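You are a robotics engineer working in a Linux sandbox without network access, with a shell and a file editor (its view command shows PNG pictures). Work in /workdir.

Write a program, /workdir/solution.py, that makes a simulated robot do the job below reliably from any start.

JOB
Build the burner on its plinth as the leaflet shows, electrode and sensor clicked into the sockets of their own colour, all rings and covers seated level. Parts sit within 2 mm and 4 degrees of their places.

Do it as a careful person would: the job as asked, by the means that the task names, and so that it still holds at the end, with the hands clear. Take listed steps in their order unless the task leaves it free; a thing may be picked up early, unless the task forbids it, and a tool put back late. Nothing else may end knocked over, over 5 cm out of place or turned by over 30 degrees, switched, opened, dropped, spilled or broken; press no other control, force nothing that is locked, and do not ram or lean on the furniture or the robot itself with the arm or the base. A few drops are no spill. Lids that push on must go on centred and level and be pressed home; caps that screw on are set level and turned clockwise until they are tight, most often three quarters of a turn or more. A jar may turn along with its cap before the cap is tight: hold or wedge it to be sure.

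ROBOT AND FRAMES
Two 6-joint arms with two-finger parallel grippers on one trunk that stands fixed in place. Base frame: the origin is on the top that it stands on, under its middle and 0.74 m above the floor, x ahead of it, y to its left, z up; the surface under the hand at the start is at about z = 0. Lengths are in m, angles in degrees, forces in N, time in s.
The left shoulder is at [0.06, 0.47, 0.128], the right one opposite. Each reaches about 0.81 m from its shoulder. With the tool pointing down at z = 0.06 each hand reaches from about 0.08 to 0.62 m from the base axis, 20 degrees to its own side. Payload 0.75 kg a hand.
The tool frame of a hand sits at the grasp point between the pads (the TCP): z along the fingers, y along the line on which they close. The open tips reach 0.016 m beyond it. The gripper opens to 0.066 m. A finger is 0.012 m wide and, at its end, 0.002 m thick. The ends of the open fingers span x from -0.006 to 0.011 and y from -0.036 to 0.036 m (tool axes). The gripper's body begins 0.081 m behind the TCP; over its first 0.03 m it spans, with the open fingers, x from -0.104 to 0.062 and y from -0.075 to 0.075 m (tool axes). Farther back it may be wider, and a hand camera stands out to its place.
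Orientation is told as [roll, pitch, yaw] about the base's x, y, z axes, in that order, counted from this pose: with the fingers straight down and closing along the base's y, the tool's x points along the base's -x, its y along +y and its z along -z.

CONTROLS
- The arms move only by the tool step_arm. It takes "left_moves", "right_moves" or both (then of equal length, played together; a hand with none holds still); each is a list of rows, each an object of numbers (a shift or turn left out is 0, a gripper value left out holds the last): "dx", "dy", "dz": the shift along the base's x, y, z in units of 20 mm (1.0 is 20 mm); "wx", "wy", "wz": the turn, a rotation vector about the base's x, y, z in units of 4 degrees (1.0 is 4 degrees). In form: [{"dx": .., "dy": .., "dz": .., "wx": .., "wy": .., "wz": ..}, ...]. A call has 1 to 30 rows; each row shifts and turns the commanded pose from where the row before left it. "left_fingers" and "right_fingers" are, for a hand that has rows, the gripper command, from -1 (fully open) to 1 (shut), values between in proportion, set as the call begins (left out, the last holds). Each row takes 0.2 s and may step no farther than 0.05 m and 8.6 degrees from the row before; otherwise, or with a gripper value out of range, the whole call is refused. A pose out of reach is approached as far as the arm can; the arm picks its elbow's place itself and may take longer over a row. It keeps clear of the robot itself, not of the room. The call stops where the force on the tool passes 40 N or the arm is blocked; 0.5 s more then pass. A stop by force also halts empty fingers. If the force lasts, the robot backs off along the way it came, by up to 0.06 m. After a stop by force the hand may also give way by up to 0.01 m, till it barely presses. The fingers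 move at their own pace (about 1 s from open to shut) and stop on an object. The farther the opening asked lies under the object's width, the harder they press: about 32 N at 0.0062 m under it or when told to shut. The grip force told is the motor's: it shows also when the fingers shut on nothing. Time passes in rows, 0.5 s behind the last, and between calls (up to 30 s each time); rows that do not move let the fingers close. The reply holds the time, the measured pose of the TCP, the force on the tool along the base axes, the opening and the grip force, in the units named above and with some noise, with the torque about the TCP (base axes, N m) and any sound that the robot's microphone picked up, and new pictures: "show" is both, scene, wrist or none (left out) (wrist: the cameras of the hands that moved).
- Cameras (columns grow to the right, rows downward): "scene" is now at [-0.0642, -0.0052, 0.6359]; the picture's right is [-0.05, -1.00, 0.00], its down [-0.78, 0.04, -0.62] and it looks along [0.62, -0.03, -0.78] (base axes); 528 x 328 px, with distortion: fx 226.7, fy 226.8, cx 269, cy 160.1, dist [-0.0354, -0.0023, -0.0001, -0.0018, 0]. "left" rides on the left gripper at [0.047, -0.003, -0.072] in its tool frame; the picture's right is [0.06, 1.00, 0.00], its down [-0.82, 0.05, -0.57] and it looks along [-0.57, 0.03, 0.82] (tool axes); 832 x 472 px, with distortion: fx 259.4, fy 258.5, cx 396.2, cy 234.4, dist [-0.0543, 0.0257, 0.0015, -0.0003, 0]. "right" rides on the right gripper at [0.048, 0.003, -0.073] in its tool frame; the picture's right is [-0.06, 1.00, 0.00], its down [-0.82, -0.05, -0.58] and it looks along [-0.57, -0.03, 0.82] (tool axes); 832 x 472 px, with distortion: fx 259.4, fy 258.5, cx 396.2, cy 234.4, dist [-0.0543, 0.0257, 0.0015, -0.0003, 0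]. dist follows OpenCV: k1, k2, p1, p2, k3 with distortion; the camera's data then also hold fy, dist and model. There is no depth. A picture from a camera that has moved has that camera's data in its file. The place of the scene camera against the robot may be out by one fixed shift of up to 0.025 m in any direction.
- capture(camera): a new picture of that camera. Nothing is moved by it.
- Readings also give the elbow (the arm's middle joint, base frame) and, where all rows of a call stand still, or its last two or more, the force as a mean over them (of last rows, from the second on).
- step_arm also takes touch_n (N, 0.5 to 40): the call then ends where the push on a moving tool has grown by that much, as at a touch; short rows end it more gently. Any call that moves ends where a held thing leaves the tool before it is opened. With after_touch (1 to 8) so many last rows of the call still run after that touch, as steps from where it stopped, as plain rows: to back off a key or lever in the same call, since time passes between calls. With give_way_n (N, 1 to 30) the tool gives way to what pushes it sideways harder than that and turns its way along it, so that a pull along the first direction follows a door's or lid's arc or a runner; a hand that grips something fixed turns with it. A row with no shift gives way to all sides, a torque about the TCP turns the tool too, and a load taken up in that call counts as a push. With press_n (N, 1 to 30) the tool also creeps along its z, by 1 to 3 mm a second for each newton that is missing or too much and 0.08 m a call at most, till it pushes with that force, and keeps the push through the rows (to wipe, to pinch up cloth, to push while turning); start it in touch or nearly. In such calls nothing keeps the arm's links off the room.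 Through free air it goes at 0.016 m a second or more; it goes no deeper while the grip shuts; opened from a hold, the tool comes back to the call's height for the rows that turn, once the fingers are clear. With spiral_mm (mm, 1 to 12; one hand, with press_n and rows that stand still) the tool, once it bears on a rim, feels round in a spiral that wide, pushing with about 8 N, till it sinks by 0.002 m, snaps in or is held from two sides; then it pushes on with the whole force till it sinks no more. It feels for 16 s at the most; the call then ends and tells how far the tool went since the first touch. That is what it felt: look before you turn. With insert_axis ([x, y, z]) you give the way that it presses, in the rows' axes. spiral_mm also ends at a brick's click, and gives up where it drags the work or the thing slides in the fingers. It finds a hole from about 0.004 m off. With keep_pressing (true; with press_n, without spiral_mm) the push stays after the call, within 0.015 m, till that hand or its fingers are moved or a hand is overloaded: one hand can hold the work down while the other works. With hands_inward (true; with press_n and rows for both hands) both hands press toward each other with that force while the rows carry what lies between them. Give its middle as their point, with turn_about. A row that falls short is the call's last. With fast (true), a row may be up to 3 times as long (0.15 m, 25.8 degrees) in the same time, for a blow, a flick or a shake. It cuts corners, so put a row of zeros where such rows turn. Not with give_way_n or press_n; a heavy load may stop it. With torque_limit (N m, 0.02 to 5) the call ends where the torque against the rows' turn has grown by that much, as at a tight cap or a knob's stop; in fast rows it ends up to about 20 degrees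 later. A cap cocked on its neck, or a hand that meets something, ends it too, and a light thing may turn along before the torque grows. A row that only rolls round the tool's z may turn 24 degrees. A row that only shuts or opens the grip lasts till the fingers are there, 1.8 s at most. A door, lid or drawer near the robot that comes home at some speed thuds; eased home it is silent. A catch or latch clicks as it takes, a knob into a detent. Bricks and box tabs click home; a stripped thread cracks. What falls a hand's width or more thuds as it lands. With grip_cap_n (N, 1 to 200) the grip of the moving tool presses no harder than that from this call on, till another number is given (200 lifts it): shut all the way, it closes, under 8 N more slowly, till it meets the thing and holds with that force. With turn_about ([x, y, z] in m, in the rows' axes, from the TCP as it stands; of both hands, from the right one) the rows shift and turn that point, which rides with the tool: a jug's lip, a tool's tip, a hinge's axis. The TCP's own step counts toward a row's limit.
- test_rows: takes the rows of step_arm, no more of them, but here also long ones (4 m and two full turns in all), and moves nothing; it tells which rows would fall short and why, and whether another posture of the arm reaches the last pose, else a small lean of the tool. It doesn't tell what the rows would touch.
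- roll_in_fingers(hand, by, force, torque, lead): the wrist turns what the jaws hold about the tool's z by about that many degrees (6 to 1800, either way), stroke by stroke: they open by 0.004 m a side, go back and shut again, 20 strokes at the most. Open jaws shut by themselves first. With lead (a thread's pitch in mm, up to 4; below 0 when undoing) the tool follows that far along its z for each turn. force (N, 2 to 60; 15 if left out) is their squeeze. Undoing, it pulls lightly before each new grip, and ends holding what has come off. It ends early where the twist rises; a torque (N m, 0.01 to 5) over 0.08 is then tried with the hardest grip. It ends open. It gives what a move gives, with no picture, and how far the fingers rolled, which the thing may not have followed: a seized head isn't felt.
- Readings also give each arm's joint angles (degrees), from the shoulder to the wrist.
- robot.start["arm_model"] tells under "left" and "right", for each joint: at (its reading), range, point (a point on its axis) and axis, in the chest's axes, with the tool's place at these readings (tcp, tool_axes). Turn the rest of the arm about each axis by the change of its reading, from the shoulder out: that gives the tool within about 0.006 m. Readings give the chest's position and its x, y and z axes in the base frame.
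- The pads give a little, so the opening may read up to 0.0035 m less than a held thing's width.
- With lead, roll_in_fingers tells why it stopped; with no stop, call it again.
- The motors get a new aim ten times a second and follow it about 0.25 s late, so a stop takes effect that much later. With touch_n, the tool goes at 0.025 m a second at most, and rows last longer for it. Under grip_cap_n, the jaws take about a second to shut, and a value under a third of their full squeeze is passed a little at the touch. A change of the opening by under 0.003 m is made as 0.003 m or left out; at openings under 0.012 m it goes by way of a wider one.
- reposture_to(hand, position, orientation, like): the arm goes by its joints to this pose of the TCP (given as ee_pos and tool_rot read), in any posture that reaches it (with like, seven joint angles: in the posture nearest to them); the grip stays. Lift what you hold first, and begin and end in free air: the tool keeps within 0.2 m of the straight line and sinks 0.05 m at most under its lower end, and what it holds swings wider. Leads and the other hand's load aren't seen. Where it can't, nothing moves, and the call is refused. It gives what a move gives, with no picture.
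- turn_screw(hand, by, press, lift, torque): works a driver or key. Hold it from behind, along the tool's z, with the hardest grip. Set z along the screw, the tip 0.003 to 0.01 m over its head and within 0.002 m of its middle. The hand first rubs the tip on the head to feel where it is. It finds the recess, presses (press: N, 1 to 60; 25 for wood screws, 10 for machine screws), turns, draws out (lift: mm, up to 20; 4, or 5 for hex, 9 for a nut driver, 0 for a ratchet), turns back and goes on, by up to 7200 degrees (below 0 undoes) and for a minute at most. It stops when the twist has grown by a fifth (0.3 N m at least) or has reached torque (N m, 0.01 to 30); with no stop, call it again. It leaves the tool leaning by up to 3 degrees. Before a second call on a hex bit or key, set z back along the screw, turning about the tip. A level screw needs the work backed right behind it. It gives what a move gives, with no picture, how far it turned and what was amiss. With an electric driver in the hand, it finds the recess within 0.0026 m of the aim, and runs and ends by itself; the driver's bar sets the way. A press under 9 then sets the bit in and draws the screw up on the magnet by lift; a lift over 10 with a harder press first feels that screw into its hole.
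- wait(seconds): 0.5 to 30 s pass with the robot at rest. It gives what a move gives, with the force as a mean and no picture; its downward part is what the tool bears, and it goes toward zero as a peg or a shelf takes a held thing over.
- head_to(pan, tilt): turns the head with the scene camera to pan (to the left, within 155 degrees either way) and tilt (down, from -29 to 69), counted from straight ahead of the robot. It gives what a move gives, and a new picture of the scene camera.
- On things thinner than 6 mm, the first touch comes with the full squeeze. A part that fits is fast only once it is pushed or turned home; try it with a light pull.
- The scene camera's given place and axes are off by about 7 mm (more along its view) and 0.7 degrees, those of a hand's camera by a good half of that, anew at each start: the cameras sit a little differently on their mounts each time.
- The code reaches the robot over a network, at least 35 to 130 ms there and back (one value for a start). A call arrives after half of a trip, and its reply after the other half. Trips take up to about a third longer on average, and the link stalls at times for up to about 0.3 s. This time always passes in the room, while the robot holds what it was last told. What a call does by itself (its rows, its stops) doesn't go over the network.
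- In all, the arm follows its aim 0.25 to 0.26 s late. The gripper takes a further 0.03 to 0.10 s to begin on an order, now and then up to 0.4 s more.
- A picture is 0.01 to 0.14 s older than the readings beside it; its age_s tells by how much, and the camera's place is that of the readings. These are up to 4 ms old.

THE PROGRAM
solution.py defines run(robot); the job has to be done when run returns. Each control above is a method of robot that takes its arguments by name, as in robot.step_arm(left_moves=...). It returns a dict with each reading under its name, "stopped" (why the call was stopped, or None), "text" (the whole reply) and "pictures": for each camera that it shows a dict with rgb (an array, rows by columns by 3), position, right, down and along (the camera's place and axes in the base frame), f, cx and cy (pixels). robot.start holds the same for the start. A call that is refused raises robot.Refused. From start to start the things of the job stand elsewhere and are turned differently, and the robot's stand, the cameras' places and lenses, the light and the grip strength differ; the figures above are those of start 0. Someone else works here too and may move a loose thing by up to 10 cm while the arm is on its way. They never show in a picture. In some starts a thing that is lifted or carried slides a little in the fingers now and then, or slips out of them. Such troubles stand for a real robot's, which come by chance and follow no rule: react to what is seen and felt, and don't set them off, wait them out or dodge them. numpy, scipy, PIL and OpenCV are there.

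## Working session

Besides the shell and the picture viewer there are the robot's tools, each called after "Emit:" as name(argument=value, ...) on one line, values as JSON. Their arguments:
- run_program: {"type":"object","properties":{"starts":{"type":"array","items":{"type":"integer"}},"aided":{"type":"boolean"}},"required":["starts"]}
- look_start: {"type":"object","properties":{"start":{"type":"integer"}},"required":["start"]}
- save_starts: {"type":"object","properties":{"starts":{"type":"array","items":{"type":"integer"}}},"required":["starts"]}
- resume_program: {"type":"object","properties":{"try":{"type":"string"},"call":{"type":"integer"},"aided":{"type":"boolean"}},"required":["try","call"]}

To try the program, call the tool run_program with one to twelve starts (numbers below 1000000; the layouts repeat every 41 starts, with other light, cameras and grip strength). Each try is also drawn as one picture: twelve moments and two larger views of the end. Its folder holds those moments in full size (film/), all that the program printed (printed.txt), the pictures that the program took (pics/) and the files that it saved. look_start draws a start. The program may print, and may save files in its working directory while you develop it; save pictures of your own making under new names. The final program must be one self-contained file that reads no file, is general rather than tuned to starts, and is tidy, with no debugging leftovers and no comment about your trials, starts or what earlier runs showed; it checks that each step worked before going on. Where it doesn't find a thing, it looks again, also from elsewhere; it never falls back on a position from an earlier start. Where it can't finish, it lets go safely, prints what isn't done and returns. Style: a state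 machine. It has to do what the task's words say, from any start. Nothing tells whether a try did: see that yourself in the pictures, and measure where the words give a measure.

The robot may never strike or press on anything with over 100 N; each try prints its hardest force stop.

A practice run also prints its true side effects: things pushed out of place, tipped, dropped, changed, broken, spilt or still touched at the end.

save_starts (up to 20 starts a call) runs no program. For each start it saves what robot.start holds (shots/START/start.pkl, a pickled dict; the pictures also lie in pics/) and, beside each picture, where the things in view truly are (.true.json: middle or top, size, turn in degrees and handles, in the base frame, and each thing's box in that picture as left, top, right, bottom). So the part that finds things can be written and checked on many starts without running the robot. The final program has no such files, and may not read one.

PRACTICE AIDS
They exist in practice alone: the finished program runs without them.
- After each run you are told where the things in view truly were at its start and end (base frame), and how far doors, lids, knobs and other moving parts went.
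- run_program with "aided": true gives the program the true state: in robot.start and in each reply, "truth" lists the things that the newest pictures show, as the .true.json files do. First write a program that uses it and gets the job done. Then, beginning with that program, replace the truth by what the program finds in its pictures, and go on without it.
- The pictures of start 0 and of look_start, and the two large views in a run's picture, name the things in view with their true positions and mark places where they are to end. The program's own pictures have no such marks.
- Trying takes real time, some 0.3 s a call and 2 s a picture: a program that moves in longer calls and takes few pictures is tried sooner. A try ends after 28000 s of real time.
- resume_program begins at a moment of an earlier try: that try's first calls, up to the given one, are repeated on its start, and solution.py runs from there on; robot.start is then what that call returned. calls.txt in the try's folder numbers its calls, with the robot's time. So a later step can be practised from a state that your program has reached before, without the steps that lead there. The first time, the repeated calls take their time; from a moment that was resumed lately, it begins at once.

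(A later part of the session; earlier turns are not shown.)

View /workdir/v/m0.png

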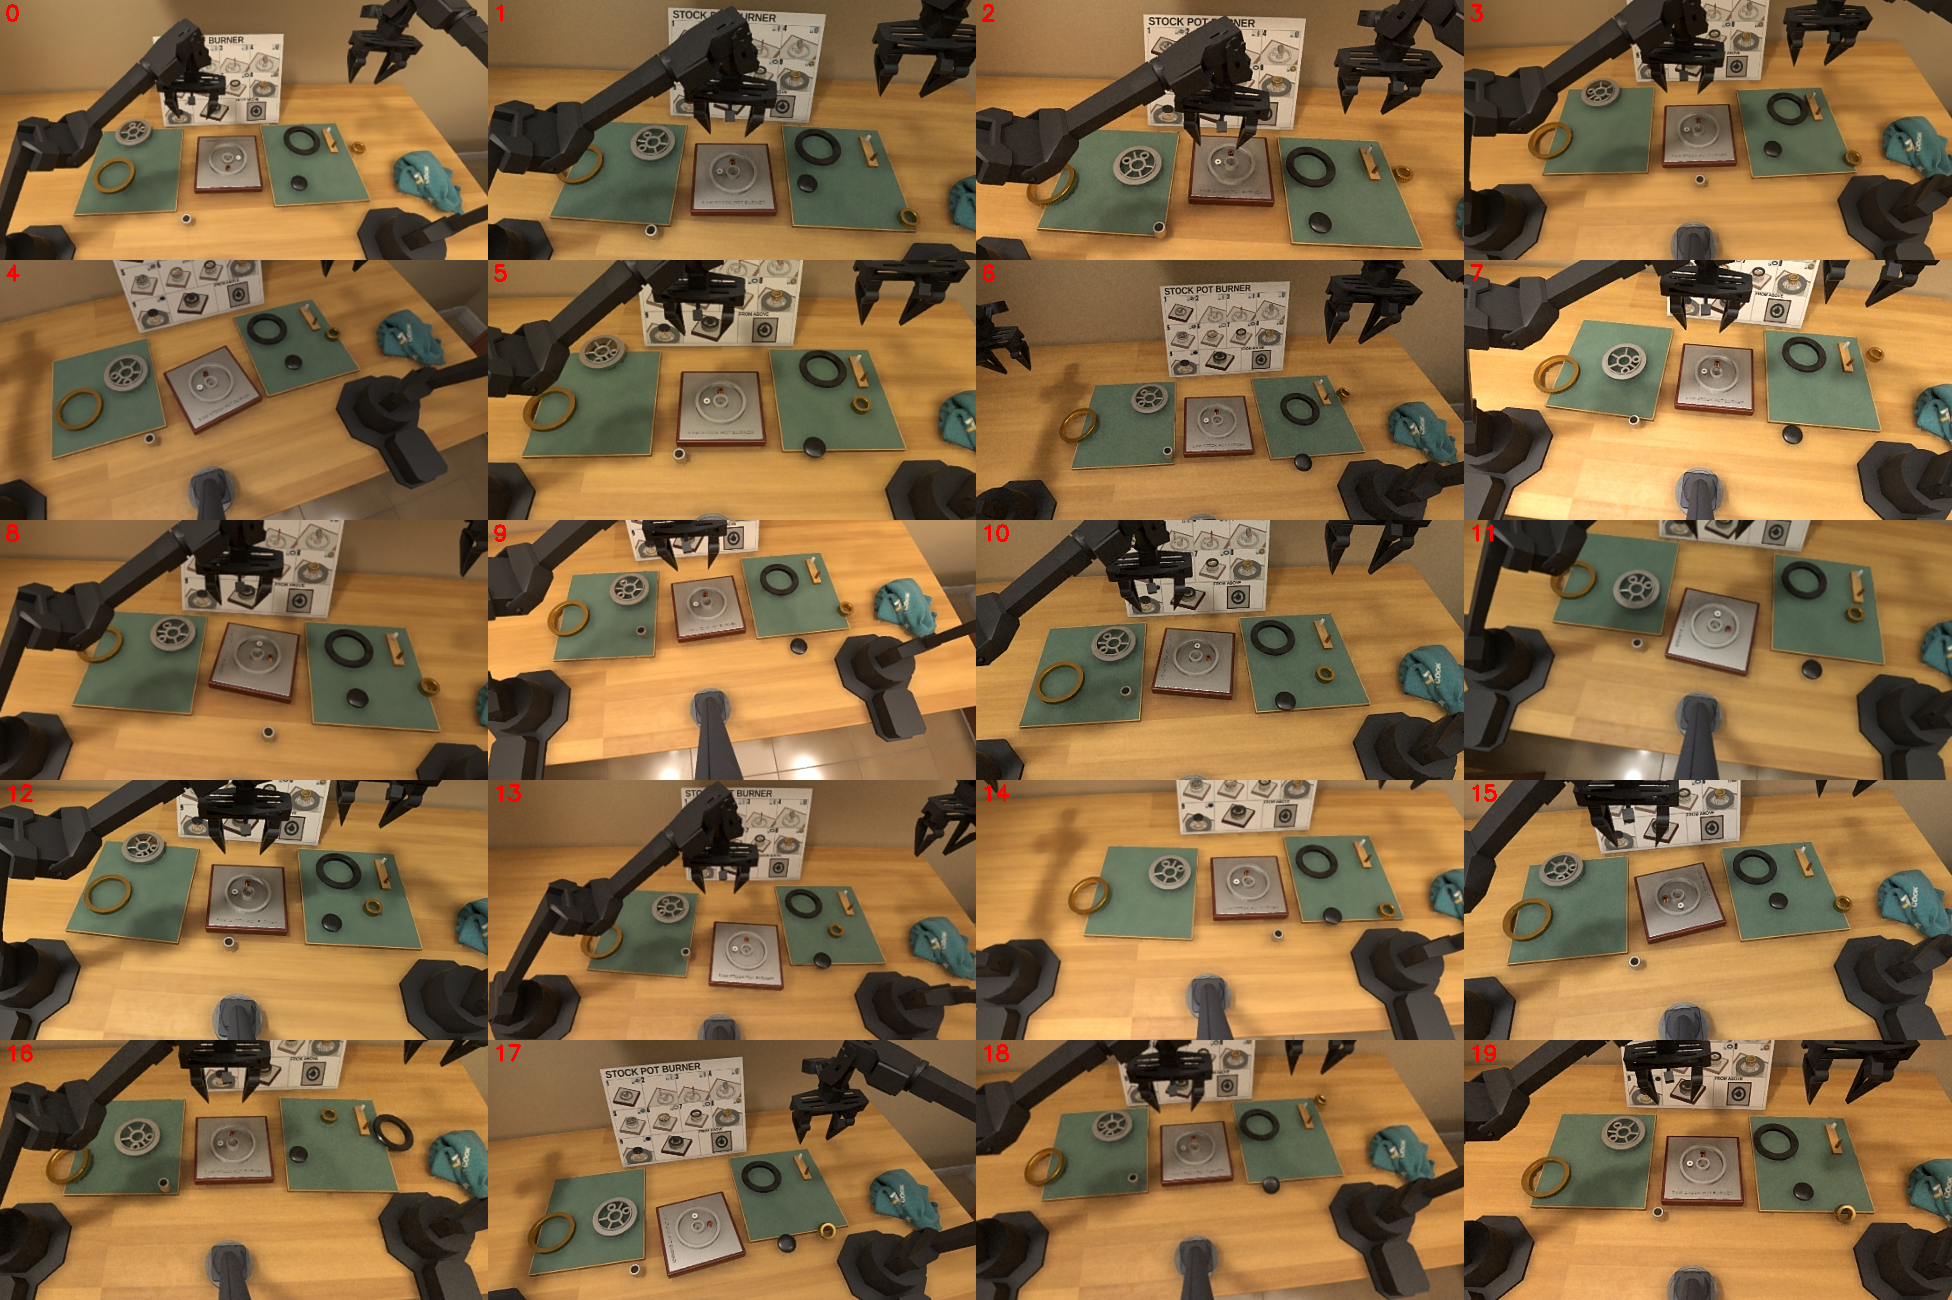

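View /workdir/v/m1.png

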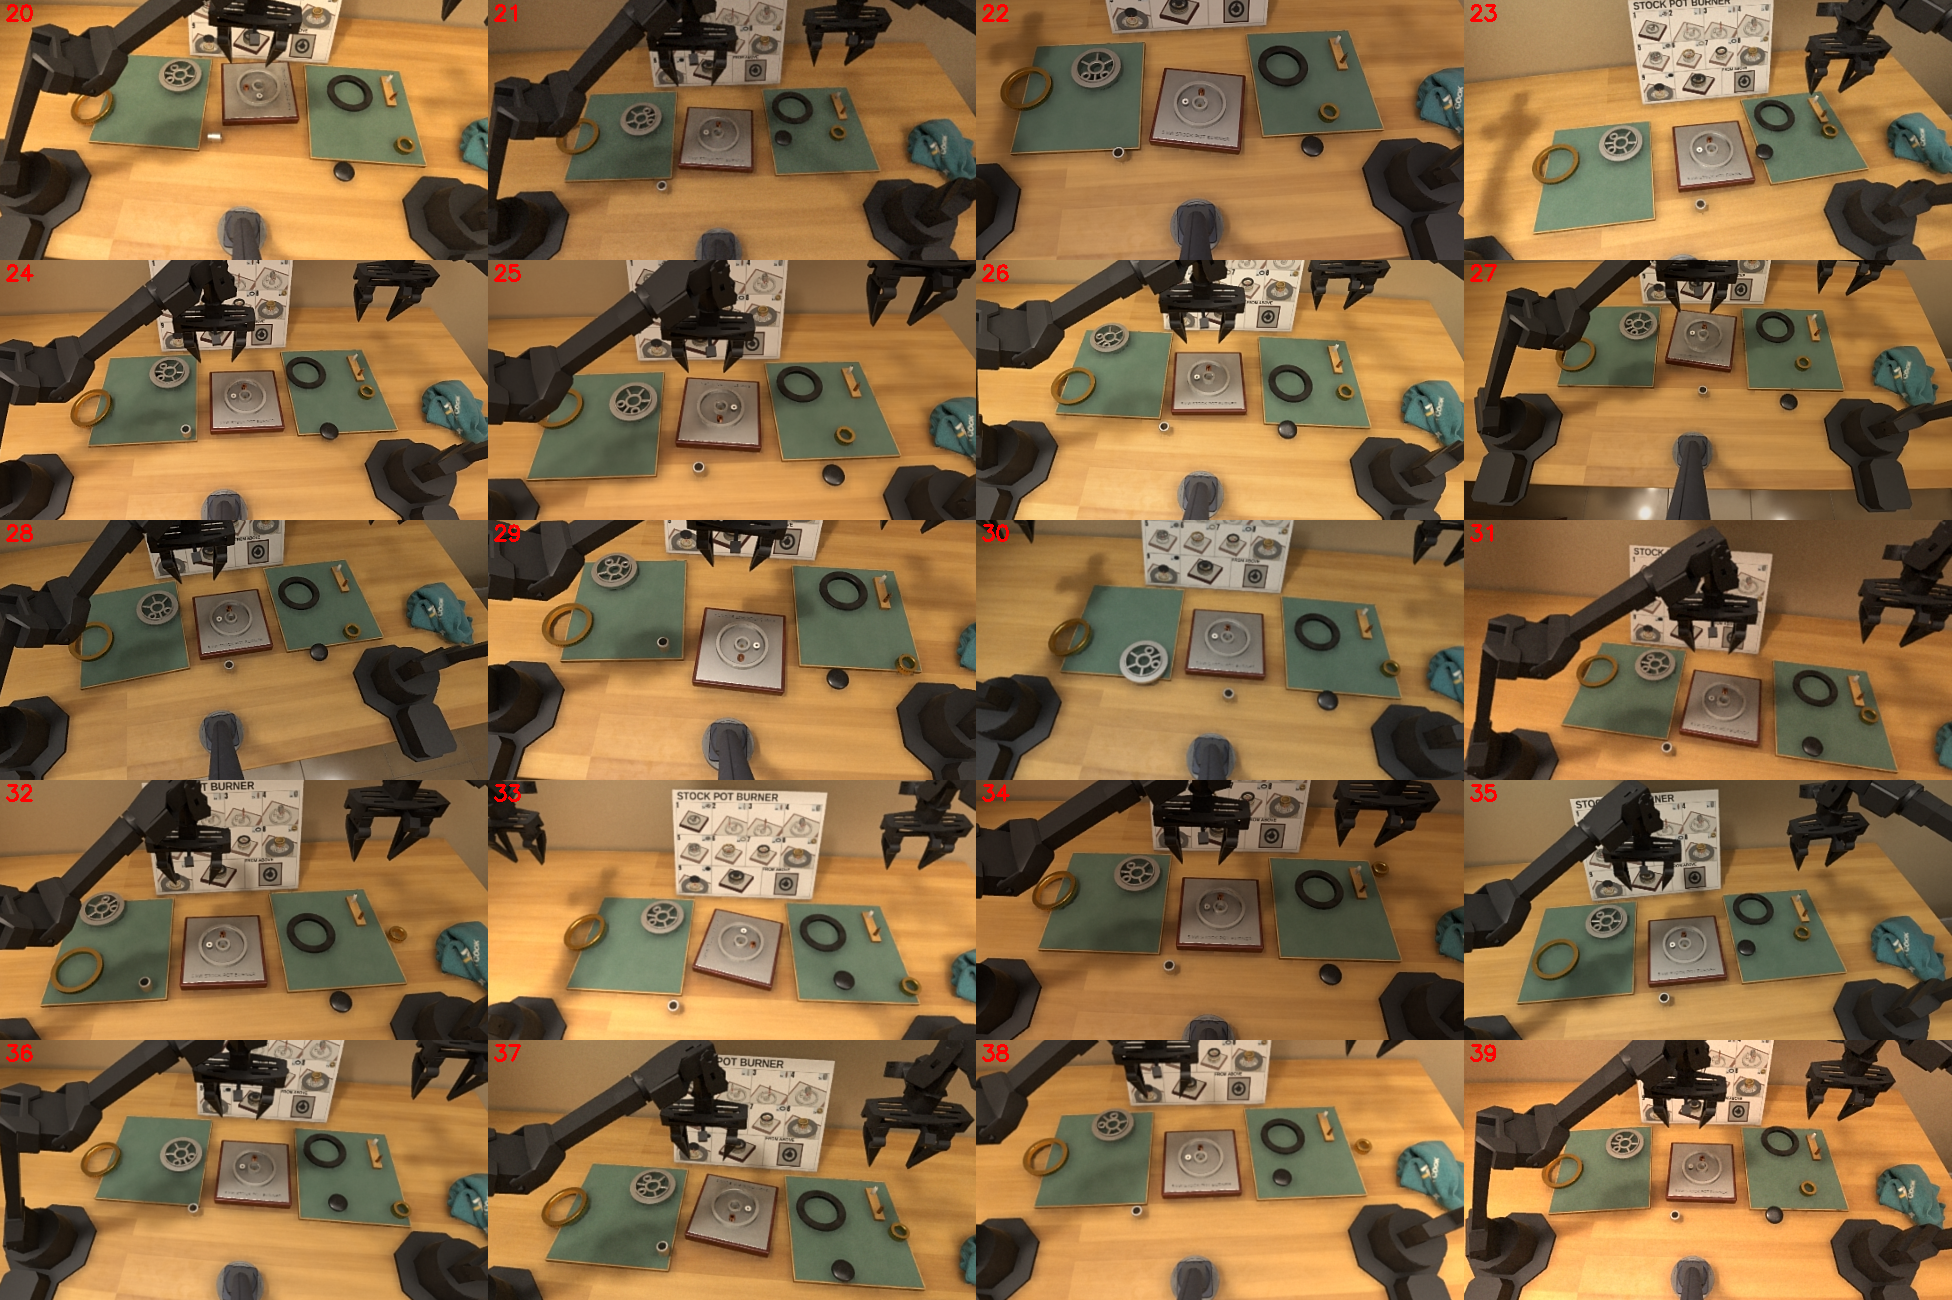

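```bash
cd /workdir; cat > base.py <<'E'
import numpy as np, pickle, cv2
from scipy.spatial.transform import Rotation as Rot
R0=np.diag([-1.0,1.0,-1.0])
def rpy(a): return Rot.from_euler('xyz',a,degrees=True).as_matrix()@R0
class D:
    def __init__(s,robot):
        s.r=robot; s.last=robot.start; s.log=[('start',{},robot.start)]
    def call(s,name,**k):
        o=getattr(s.r,name)(**k); s.log.append((name,k,o))
        if 'left_ee_pos' in o: s.last=o
        return o
    def pose(s,h): return np.array(s.last[h+'_ee_pos']),rpy(s.last[h+'_tool_rot'])
    def rows(s,dp,dr,step=0.03,astep=6):
        n=max(1,int(np.ceil(max(np.linalg.norm(dp)/step,np.linalg.norm(dr)/astep))))
        return [dict(dx=dp[0]/n/.02,dy=dp[1]/n/.02,dz=dp[2]/n/.02,wx=dr[0]/n/4,wy=dr[1]/n/4,wz=dr[2]/n/4) for _ in range(n)]
    def go(s,h,p,R,show='none',step=0.03,**k):
        p0,Ra=s.pose(h)
        rows=s.rows(np.array(p)-p0,Rot.from_matrix(R@Ra.T).as_rotvec(degrees=True),step)
        while rows:
            o=s.call('step_arm',**{h+'_moves':rows[:30]},show=show if len(rows)<=30 else 'none',**k); rows=rows[30:]
        print(h,'go',np.round(p,4),'->',o[h+'_ee_pos'],o[h+'_tool_rot'],o[h+'_contact_force'],o['stopped'],o['clock'])
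        return o
    def save(s): pickle.dump(s.log,open('log.pkl','wb'))
E
cat > ex1.py <<'E'
def run(robot):
    d=D(robot)
    try:
        print([m for m in dir(robot) if not m.startswith('_')])
        o=d.go('left',[0.30,0.30,0.28],rpy([0,0,0])); print(o['text']); print(o.keys())
        d.call('head_to',pan=0,tilt=40)
        d.go('right',[0.35,-0.1,0.25],rpy([0,0,0]))
        for y in (-0.02,-0.12,0.08):
            for z,x in ((0.22,0.47),(0.13,0.44)):
                d.go('right',[x,y,z],rpy([0,-55,0]),show='wrist')
        d.go('right',[0.35,-0.03,0.2],rpy([0,0,0]),show='wrist')
        d.go('right',[0.35,-0.03,0.12],rpy([0,0,0]),show='wrist')
        d.go('right',[0.35,-0.03,0.09],rpy([0,0,0]),show='wrist')
        d.go('right',[0.35,-0.03,0.2],rpy([0,0,0]))
        d.go('right',[0.41,-0.385,0.2],rpy([0,0,0]))
        d.go('right',[0.41,-0.385,0.11],rpy([0,0,0]),show='wrist')
        o=d.call('capture',camera='scene'); print(o['text'],o.keys())
        d.go('left',[0.471,0.287,0.1],rpy([0,0,0]),show='wrist')
        d.go('left',[0.305,0.312,0.1],rpy([0,0,0]),show='wrist')
        print(d.last['text']); print(d.last.get('truth'))
    finally:
        d.save()
E
cat base.py ex1.py > solution.py
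```

```text
(no output)
```

Emit:
run_program(starts=[0], aided=true)

```text
start 0: the program ran to its end; ended at 31 s after 18 calls; force stops 0; side effects: none; picture: runs/005_start0/film.png
truly, at the start (base frame, m): burner plinth middle [0.336, -0.032, 0.023], turned 89.0 degrees; mixing tube middle [0.157, 0.085, 0.017], turned 160.0 degrees; spoked burner head middle [0.471, 0.287, 0.023], turned -162.0 degrees; brass flame ring middle [0.305, 0.312, 0.019], turned 165.0 degrees; black cover ring middle [0.411, -0.289, 0.019], turned -169.0 degrees; small brass crown middle [0.374, -0.48, 0.01], turned -22.0 degrees; small black cover middle [0.25, -0.24, 0.02], turned -90.0 degrees; spark electrode middle [0.435, -0.385, 0.036], turned -90.0 degrees; flame sensor middle [0.375, -0.385, 0.036], turned -90.0 degrees; burner leaflet middle [0.605, -0.02, 0.133], turned -90.0 degrees; burner ring board middle [0.34, 0.26, 0.006], turned -90.0 degrees; burner parts board middle [0.34, -0.3, 0.012], turned -90.0 degrees; teal t-shirt middle [0.246, -0.648, 0.022], its own corners (two of the hem, then the upper outer ends) [[0.269, -0.698, 0.003], [0.24, -0.644, 0.002], [0.307, -0.615, 0.001], [0.131, -0.692, 0.001]], the middle of its top edge [0.21, -0.603, 0.002], 22% lying open
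truly, at the end (base frame, m): burner plinth middle [0.336, -0.032, 0.023], turned 89.0 degrees; mixing tube middle [0.157, 0.085, 0.017], turned 160.0 degrees; spoked burner head middle [0.471, 0.287, 0.023], turned -162.0 degrees; brass flame ring middle [0.305, 0.312, 0.019], turned 165.0 degrees; black cover ring middle [0.411, -0.289, 0.019], turned -169.0 degrees; small brass crown middle [0.374, -0.48, 0.01], turned -22.0 degrees; small black cover middle [0.25, -0.24, 0.02], turned -90.0 degrees; spark electrode middle [0.435, -0.385, 0.036], turned -90.0 degrees; flame sensor middle [0.375, -0.385, 0.036], turned -90.0 degrees; burner ring board middle [0.34, 0.26, 0.006], turned -90.0 degrees; burner parts board middle [0.34, -0.3, 0.012], turned -90.0 degrees; teal t-shirt middle [0.246, -0.648, 0.022], its own corners (two of the hem, then the upper outer ends) [[0.269, -0.698, 0.003], [0.24, -0.644, 0.002], [0.307, -0.615, 0.001], [0.131, -0.692, 0.001]], the middle of its top edge [0.21, -0.603, 0.002], 22% lying open; burner leaflet middle [0.605, -0.02, 0.133], turned -90.0 degrees
 [-0.5, -0.1, 3.6]
right_ft_torque: [-0.01, 0.3, -0.06]
right_opening: 0.066
right_gripper_force: 0.1
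right_joint angles: [13.2, 2.0, 0.0, 108.4, 0.2, 68.1, 13.3]
right_elbow: [0.1281, -0.4541, 0.4261]
left joints allow a turn about the tool's z of: [200.0, -140.0]
chest position: [-0.0001, 0.0001, 0.128]
chest axes: [[1.0, 0.0, 0.0], [0.0, 1.0, 0.0], [0.0, 0.0, 1.0]]
head pan, tilt: [-0.1, 40.0]
[{'name': 'burner plinth', 'centre': [0.336, -0.032, 0.023], 'size': [0.2, 0.2, 0.045], 'yaw': 89.0, 'tilt': 0, 'foot_top_z': [0.0, 0.045]}, {'name': 'mixing tube', 'centre': [0.157, 0.085, 0.017], 'size': [0.027, 0.027, 0.034], 'yaw': 160.0, 'tilt': 0, 'foot_top_z': [0.0, 0.034]}, {'name': 'spoked burner head', 'centre': [0.471, 0.287, 0.023], 'size': [0.12, 0.12, 0.022], 'yaw': -162.0, 'tilt': 0, 'foot_top_z': [0.012, 0.034]}, {'name': 'brass flame ring', 'centre': [0.305, 0.312, 0.019], 'size': [0.12, 0.12, 0.014], 'yaw': 165.0, 'tilt': 0, 'foot_top_z': [0.012, 0.026]}, {'name': 'black cover ring', 'centre': [0.411, -0.289, 0.019], 'size': [0.125, 0.125, 0.013], 'yaw': -169.0, 'tilt': 0, 'foot_top_z': [0.012, 0.025]}, {'name': 'small brass crown', 'centre': [0.374, -0.48, 0.01], 'size': [0.044, 0.044, 0.019], 'yaw': -22.0, 'tilt': 0, 'foot_top_z': [0.0, 0.019]}, {'name': 'small black cover', 'centre': [0.25, -0.24, 0.02], 'size': [0.049, 0.049, 0.015], 'yaw': -90.0, 'tilt': 0, 'foot_top_z': [0.012, 0.027]}, {'name': 'spark electrode', 'centre': [0.435, -0.385, 0.036], 'size': [0.01, 0.01, 0.045], 'yaw': -90.0, 'tilt': 0, 'foot_top_z': [0.013, 0.058]}, {'name': 'flame sensor', 'centre': [0.375, -0.385, 0.036], 'size': [0.01, 0.01, 0.045], 'yaw': -90.0, 'tilt': 0, 'foot_top_z': [0.013, 0.058]}, {'name': 'burner ring board', 'centre': [0.34, 0.26, 0.006], 'size': [0.286, 0.306, 0.012], 'yaw': -90.0, 'tilt': 0, 'foot_top_z': [0.0, 0.012]}, {'name': 'burner parts board', 'centre':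 [0.34, -0.3, 0.012], 'size': [0.286, 0.306, 0.023], 'yaw': -90.0, 'tilt': 0, 'foot_top_z': [0.0, 0.023]}, {'name': 'teal t-shirt', 'centre': [0.246, -0.648, 0.022], 'corners': [[0.129, -0.704, 0.005], [0.263, -0.759, 0.015], [0.341, -0.645, 0.016], [0.214, -0.542, 0.01]], 'top_z': 0.065, 'own_corners': [[0.269, -0.698, 0.003], [0.24, -0.644, 0.002], [0.307, -0.615, 0.001], [0.131, -0.692, 0.001]], 'lies_open': 0.22, 'neck': [0.21, -0.603, 0.002]}, {'name': 'burner leaflet', 'centre': [0.605, -0.02, 0.133], 'size': [0.42, 0.193, 0.265], 'yaw': -90.0, 'tilt': 0, 'foot_top_z': [0.0, 0.265]}]
```

```bash
cd /workdir; ls -R runs/005_start0 | head -60; grep -v "^\[{'name" runs/005_start0/printed.txt | cut -c1-400; cat runs/005_start0/calls.txt | cut -c1-200
```

```text
runs/005_start0:
calls.txt
film
film.png
log.pkl
pics
printed.txt
solution.py

runs/005_start0/film:
00_0s.png
01_4s.png
02_4s.png
03_9s.png
04_15s.png
05_15s.png
06_21s.png
07_21s.png
08_27s.png
09_27s.png
10_27s.png
11_31s.png

runs/005_start0/pics:
000_left.json
000_left.png
000_right.json
000_right.png
000_scene.json
000_scene.png
002_scene.json
002_scene.png
004_right.json
004_right.png
006_right.json
006_right.png
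007_right.json
007_right.png
008_right.json
008_right.png
009_right.json
009_right.png
011_right.json
011_right.png
012_right.json
012_right.png
013_right.json
013_right.png
014_right.json
014_right.png
018_right.json
018_right.png
020_scene.json
020_scene.png
021_left.json
021_left.png
022_left.json
022_left.png
['Refused', 'start']
left go [0.3  0.3  0.28] -> [0.3049, 0.2973, 0.2842] [-0.6, -0.1, 0.0] [8.7, -7.3, 5.7] None 2.4
clock: 2.4
left_ee_pos: [0.3049, 0.2973, 0.2842]
left_tool_rot: [-0.6, -0.1, 0.0]
left_contact_force: [8.7, -7.3, 5.7]
left_ft_torque: [-0.2, -0.37, 0.03]
left_opening: 0.066
left_gripper_force: 0.1
left_joint angles: [34.9, -10.8, 0.0, 91.1, 0.5, 99.3, 34.9]
left_elbow: [0.0621, 0.469, 0.4339]
right_ee_pos: [0.386, -0.3713, 0.2942]
right_tool_rot: [-0.3, 0.4, 0.0]
right_contact_force: [2.7, 0.3, 3.5]
right_ft_torque: [-0.17, 0.28, -0.02]
right_opening: 0.066
right_gripper_force: 0.1
right_joint angles: [17.0, -2.0, 0.0, 79.7, -0.2, 102.8, 16.8]
right_elbow: [0.1071, -0.4561, 0.4299]
left joints allow a turn about the tool's z of: [210.0, -140.0]
chest position: [-0.0001, 0.0001, 0.128]
chest axes: [[1.0, 0.0, 0.0], [0.0, 1.0, 0.0], [0.0, 0.0, 1.0]]
head pan, tilt: [-3.1, 51.7]
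dict_keys(['stopped', 'text', 'clock', 'left_ee_pos', 'left_tool_rot', 'left_contact_force', 'left_ft_torque', 'left_opening', 'left_gripper_force', 'left_joint angles', 'left_elbow', 'right_ee_pos', 'right_tool_rot', 'right_contact_force', 'right_ft_torque', 'right_opening', 'right_gripper_force', 'right_joint angles', 'right_elbow', "left joints allow a turn about the tool's z of", 'chest positi
right go [ 0.35 -0.1   0.25] -> [0.3503, -0.1012, 0.2497] [-0.5, 0.0, 0.1] [-10.6, -14.0, -9.5] None 6.2
right go [ 0.47 -0.02  0.22] -> [0.4683, -0.0205, 0.2195] [0.2, -55.1, 0.0] [1.4, 1.2, 4.1] None 8.8
right go [ 0.44 -0.02  0.13] -> [0.44, -0.0216, 0.1331] [0.3, -55.5, -0.1] [0.6, 2.0, 4.3] None 10.1
right go [ 0.47 -0.12  0.22] -> [0.4719, -0.114, 0.2013] [-3.0, -53.8, 2.6] [8.9, 13.9, 0.0] None 11.7
right go [ 0.44 -0.12  0.13] -> [0.4395, -0.1248, 0.1366] [1.2, -55.4, -1.5] [5.7, 9.3, -1.1] None 12.9
right go [0.47 0.08 0.22] -> [0.4658, 0.0517, 0.2168] [2.1, -56.0, -1.4] [-2.6, -7.9, 1.1] None 15.0
right go [0.44 0.08 0.13] -> [0.4386, 0.0786, 0.1299] [-0.8, -54.3, 0.9] [-1.5, -2.9, 3.7] None 16.4
right go [ 0.35 -0.03  0.2 ] -> [0.351, -0.0256, 0.1773] [-2.5, 0.4, -0.5] [2.3, 3.1, -4.4] None 18.9
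right go [ 0.35 -0.03  0.12] -> [0.3475, -0.0346, 0.1252] [0.2, 0.2, -0.1] [12.3, 18.9, 2.5] None 19.9
right go [ 0.35 -0.03  0.09] -> [0.3513, -0.0299, 0.1095] [2.1, -1.1, -0.2] [3.0, 4.1, 4.6] None 20.9
right go [ 0.35 -0.03  0.2 ] -> [0.351, -0.0287, 0.1973] [0.0, 0.2, -0.2] [-12.5, -18.9, -9.0] None 22.3
right go [ 0.41  -0.385  0.2  ] -> [0.4107, -0.3811, 0.1944] [-0.1, 1.4, 0.4] [12.9, 3.5, 2.7] None 25.5
right go [ 0.41  -0.385  0.11 ] -> [0.4072, -0.3876, 0.1237] [0.6, -1.4, -0.3] [1.4, 1.5, 6.3] None 26.8
taken dict_keys(['stopped', 'text', 'taken', 'truth', 'pictures'])
left go [0.471 0.287 0.1  ] -> [0.4632, 0.2885, 0.1042] [-0.2, 0.3, -0.1] [-12.4, 5.7, -1.7] None 29.2
left go [0.305 0.312 0.1  ] -> [0.3112, 0.3118, 0.097] [0.5, 0.4, 0.0] [9.9, -4.9, 0.1] None 31.1
clock: 31.1
left_ee_pos: [0.3112, 0.3118, 0.097]
left_tool_rot: [0.5, 0.4, 0.0]
left_contact_force: [9.9, -4.9, 0.1]
left_ft_torque: [0.13, 0.35, 0.02]
left_opening: 0.066
left_gripper_force: 0.1
left_joint angles: [32.3, -5.4, 0.0, 122.2, -0.2, 63.8, 32.4]
left_elbow: [0.086, 0.453, 0.432]
right_ee_pos: [0.4069, -0.3881, 0.1213]
right_tool_rot: [0.6, -1.4, -0.3]
right_contact_force: [-0.5, -0.1, 3.6]
right_ft_torque: [-0.01, 0.3, -0.06]
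right_opening: 0.066
right_gripper_force: 0.1
right_joint angles: [13.2, 2.0, 0.0, 108.4, 0.2, 68.1, 13.3]
right_elbow: [0.1281, -0.4541, 0.4261]
left joints allow a turn about the tool's z of: [200.0, -140.0]
chest position: [-0.0001, 0.0001, 0.128]
chest axes: [[1.0, 0.0, 0.0], [0.0, 1.0, 0.0], [0.0, 0.0, 1.0]]
head pan, tilt: [-0.1, 40.0]
1 2.4 s step_arm
2 3.6 s head_to
3 6.2 s step_arm
4 8.8 s step_arm
5 10.1 s step_arm
6 11.7 s step_arm
7 12.9 s step_arm
8 15.0 s step_arm
9 16.4 s step_arm
10 18.9 s step_arm
11 19.9 s step_arm
12 20.9 s step_arm
13 22.3 s step_arm
14 25.5 s step_arm
15 26.8 s step_arm
16 26.9 s capture
17 29.2 s step_arm
18 31.1 s step_arm
```

```bash
cd /workdir; cat > tile.py <<'E'
import sys,cv2,numpy as np
# usage: tile.py out cols scale rot180 [crop x0,y0,x1,y1|-] files...
out,cols,sc,rot,crop=sys.argv[1],int(sys.argv[2]),float(sys.argv[3]),int(sys.argv[4]),sys.argv[5]
ims=[]
for f in sys.argv[6:]:
    im=cv2.imread(f)
    if crop!='-':
        c=[int(v) for v in crop.split(',')]; im=im[c[1]:c[3],c[0]:c[2]]
    if rot: im=im[::-1,::-1]
    im=cv2.resize(im,None,fx=sc,fy=sc,interpolation=cv2.INTER_CUBIC if sc>1 else cv2.INTER_AREA)
    cv2.putText(im,f.split('/')[-1][:-4],(3,14),0,0.5,(0,255,255),1)
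    ims.append(im)
H=max(i.shape[0] for i in ims);W=max(i.shape[1] for i in ims)
ims=[np.pad(i,((0,H-i.shape[0]),(0,W-i.shape[1]),(0,0))) for i in ims]
while len(ims)%cols: ims.append(ims[0]*0)
cv2.imwrite(out,np.vstack([np.hstack(ims[i:i+cols]) for i in range(0,len(ims),cols)]))
E
P=runs/005_start0/pics; python3 tile.py v/a.png 2 1 1 - $P/004_right.png $P/006_right.png $P/007_right.png $P/008_right.png $P/009_right.png $P/011_right.png
```

```text
(no output)
```

View /workdir/v/a.png

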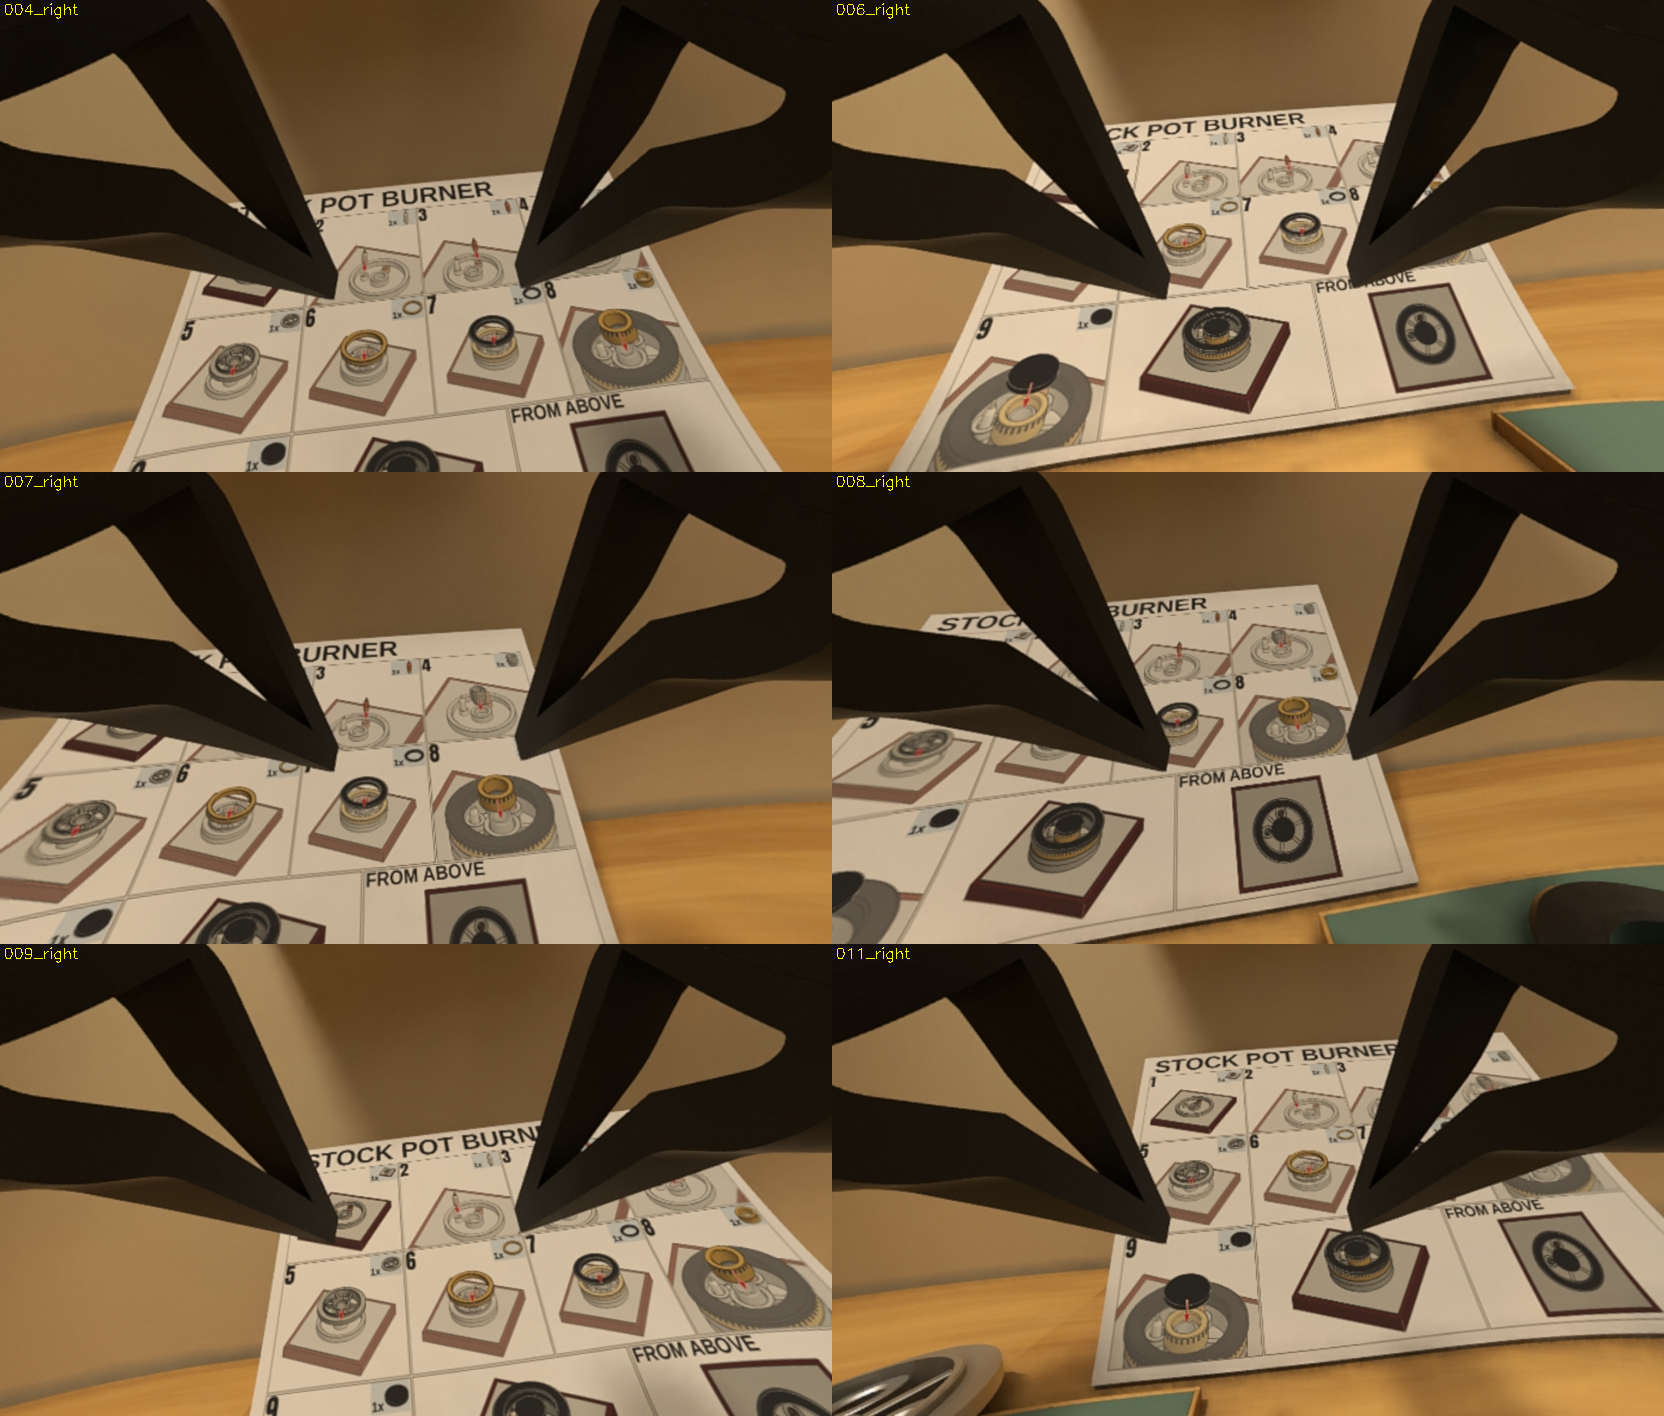

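```bash
cd /workdir; P=runs/005_start0/pics; python3 tile.py v/a.png 2 1.3 1 60,0,760,330 $P/012_right.png $P/013_right.png $P/014_right.png $P/018_right.png $P/021_left.png $P/022_left.png
```

```text
(no output)
```

View /workdir/v/a.png

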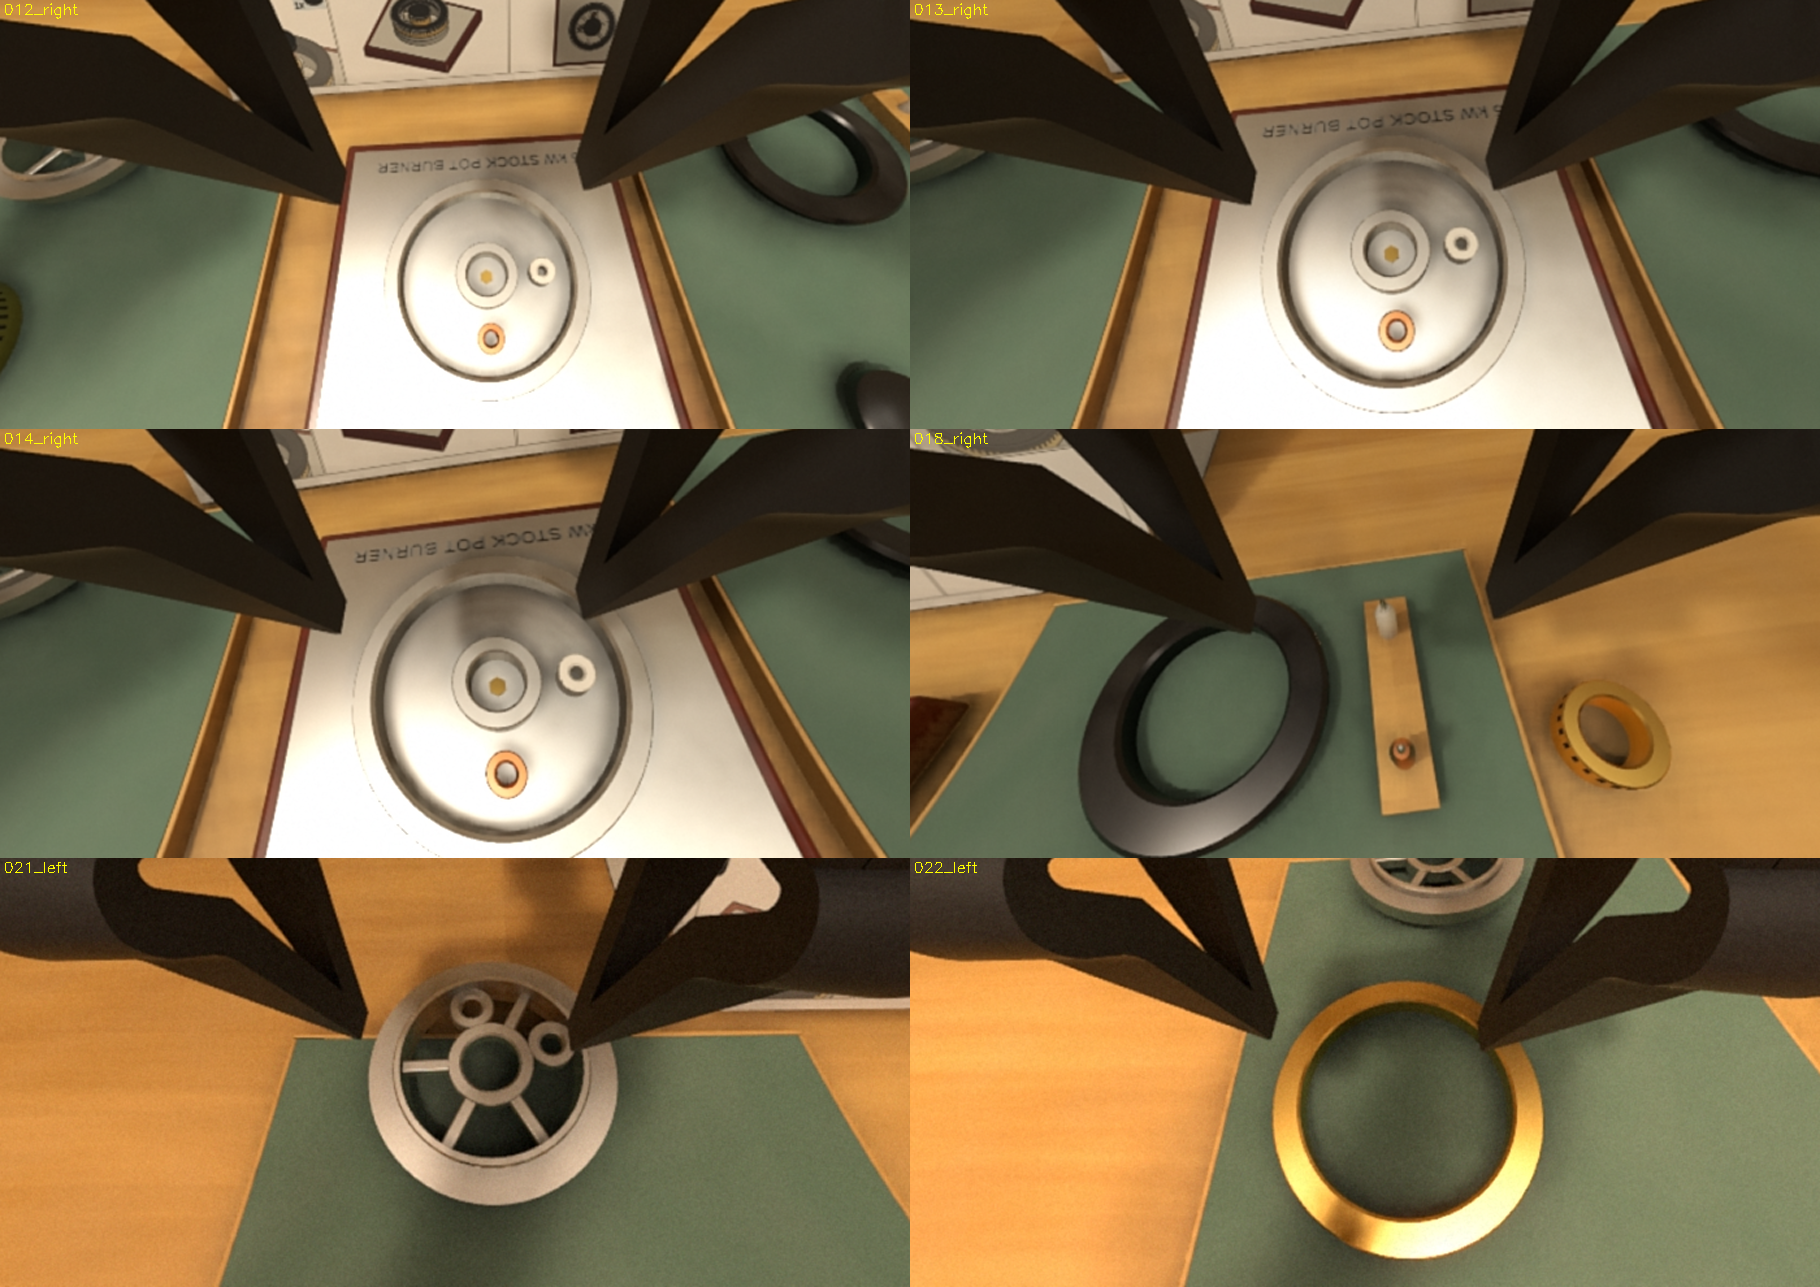

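View /workdir/runs/005_start0/film.png

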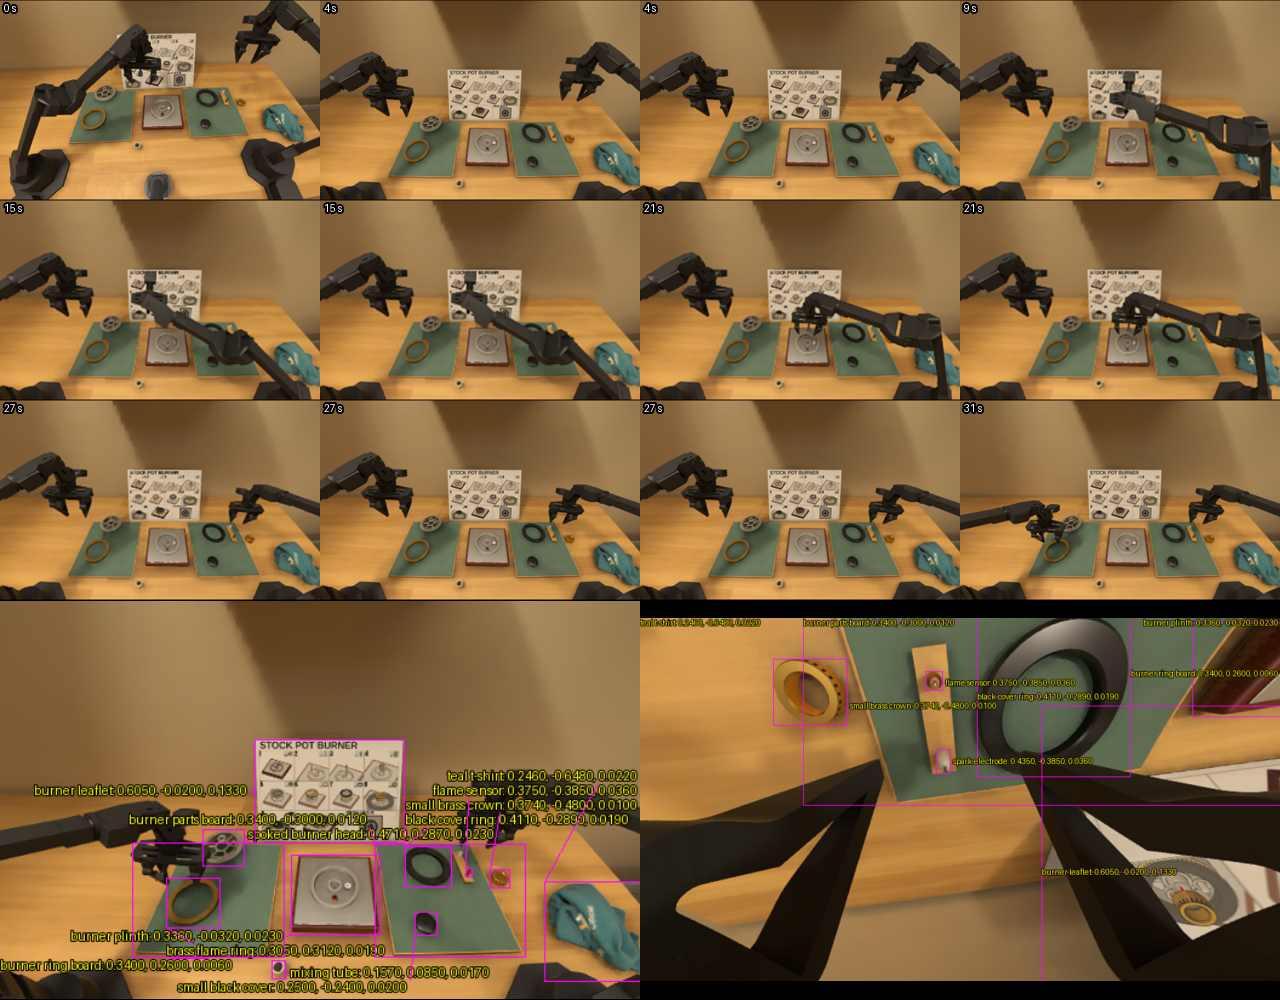

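```bash
cd /workdir; file runs/005_start0/film/* runs/005_start0/film.png | cut -c1-120 | head -4; pip list 2>/dev/null | head -40; which gcc g++ cc
```

```text
bash: file: command not found
which: no gcc in (/usr/local/sbin:/usr/local/bin:/usr/sbin:/usr/bin:/sbin:/bin)
which: no g++ in (/usr/local/sbin:/usr/local/bin:/usr/sbin:/usr/bin:/sbin:/bin)
which: no cc in (/usr/local/sbin:/usr/local/bin:/usr/sbin:/usr/bin:/sbin:/bin)
```

```bash
cd /workdir; cat > ex2.py <<'E'
def run(robot):
    d=D(robot)
    h='right'
    def show(tag):
        o=d.last; print(f"{tag:18s}",np.round(np.array(o[h+'_ee_pos'])*1000,1),o[h+'_tool_rot'],o[h+'_contact_force'],o[h+'_joint angles'],o['stopped'],o['clock'])
    def st(tag,rows,**k):
        d.call('step_arm',**{h+'_moves':rows},**k); show(tag)
    try:
        d.go('left',[0.30,0.30,0.28],rpy([0,0,0]))
        d.go('right',[0.32,-0.03,0.2],rpy([0,0,0])); show('go')
        for i in range(3): st('zero',[{}])
        d.call('wait',seconds=2); show('wait')
        st('dz-60',[dict(dz=-1.5)]*2)
        for i in range(3): st('zero',[{}])
        for i in range(10): st('dx+1',[dict(dx=.05)])
        for i in range(14): st('dx-1',[dict(dx=-.05)])
        for i in range(10): st('dy+1',[dict(dy=.05)])
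        for i in range(14): st('dy-1',[dict(dy=-.05)])
        for i in range(10): st('dz+1',[dict(dz=.05)])
        for i in range(14): st('dz-1',[dict(dz=-.05)])
        for i in range(6): st('wz+.5',[dict(wz=.125)])
        for i in range(6): st('wy+.5',[dict(wy=.125)])
    finally:
        d.save()
E
cat base.py ex2.py > solution.py
```

```text
(no output)
```

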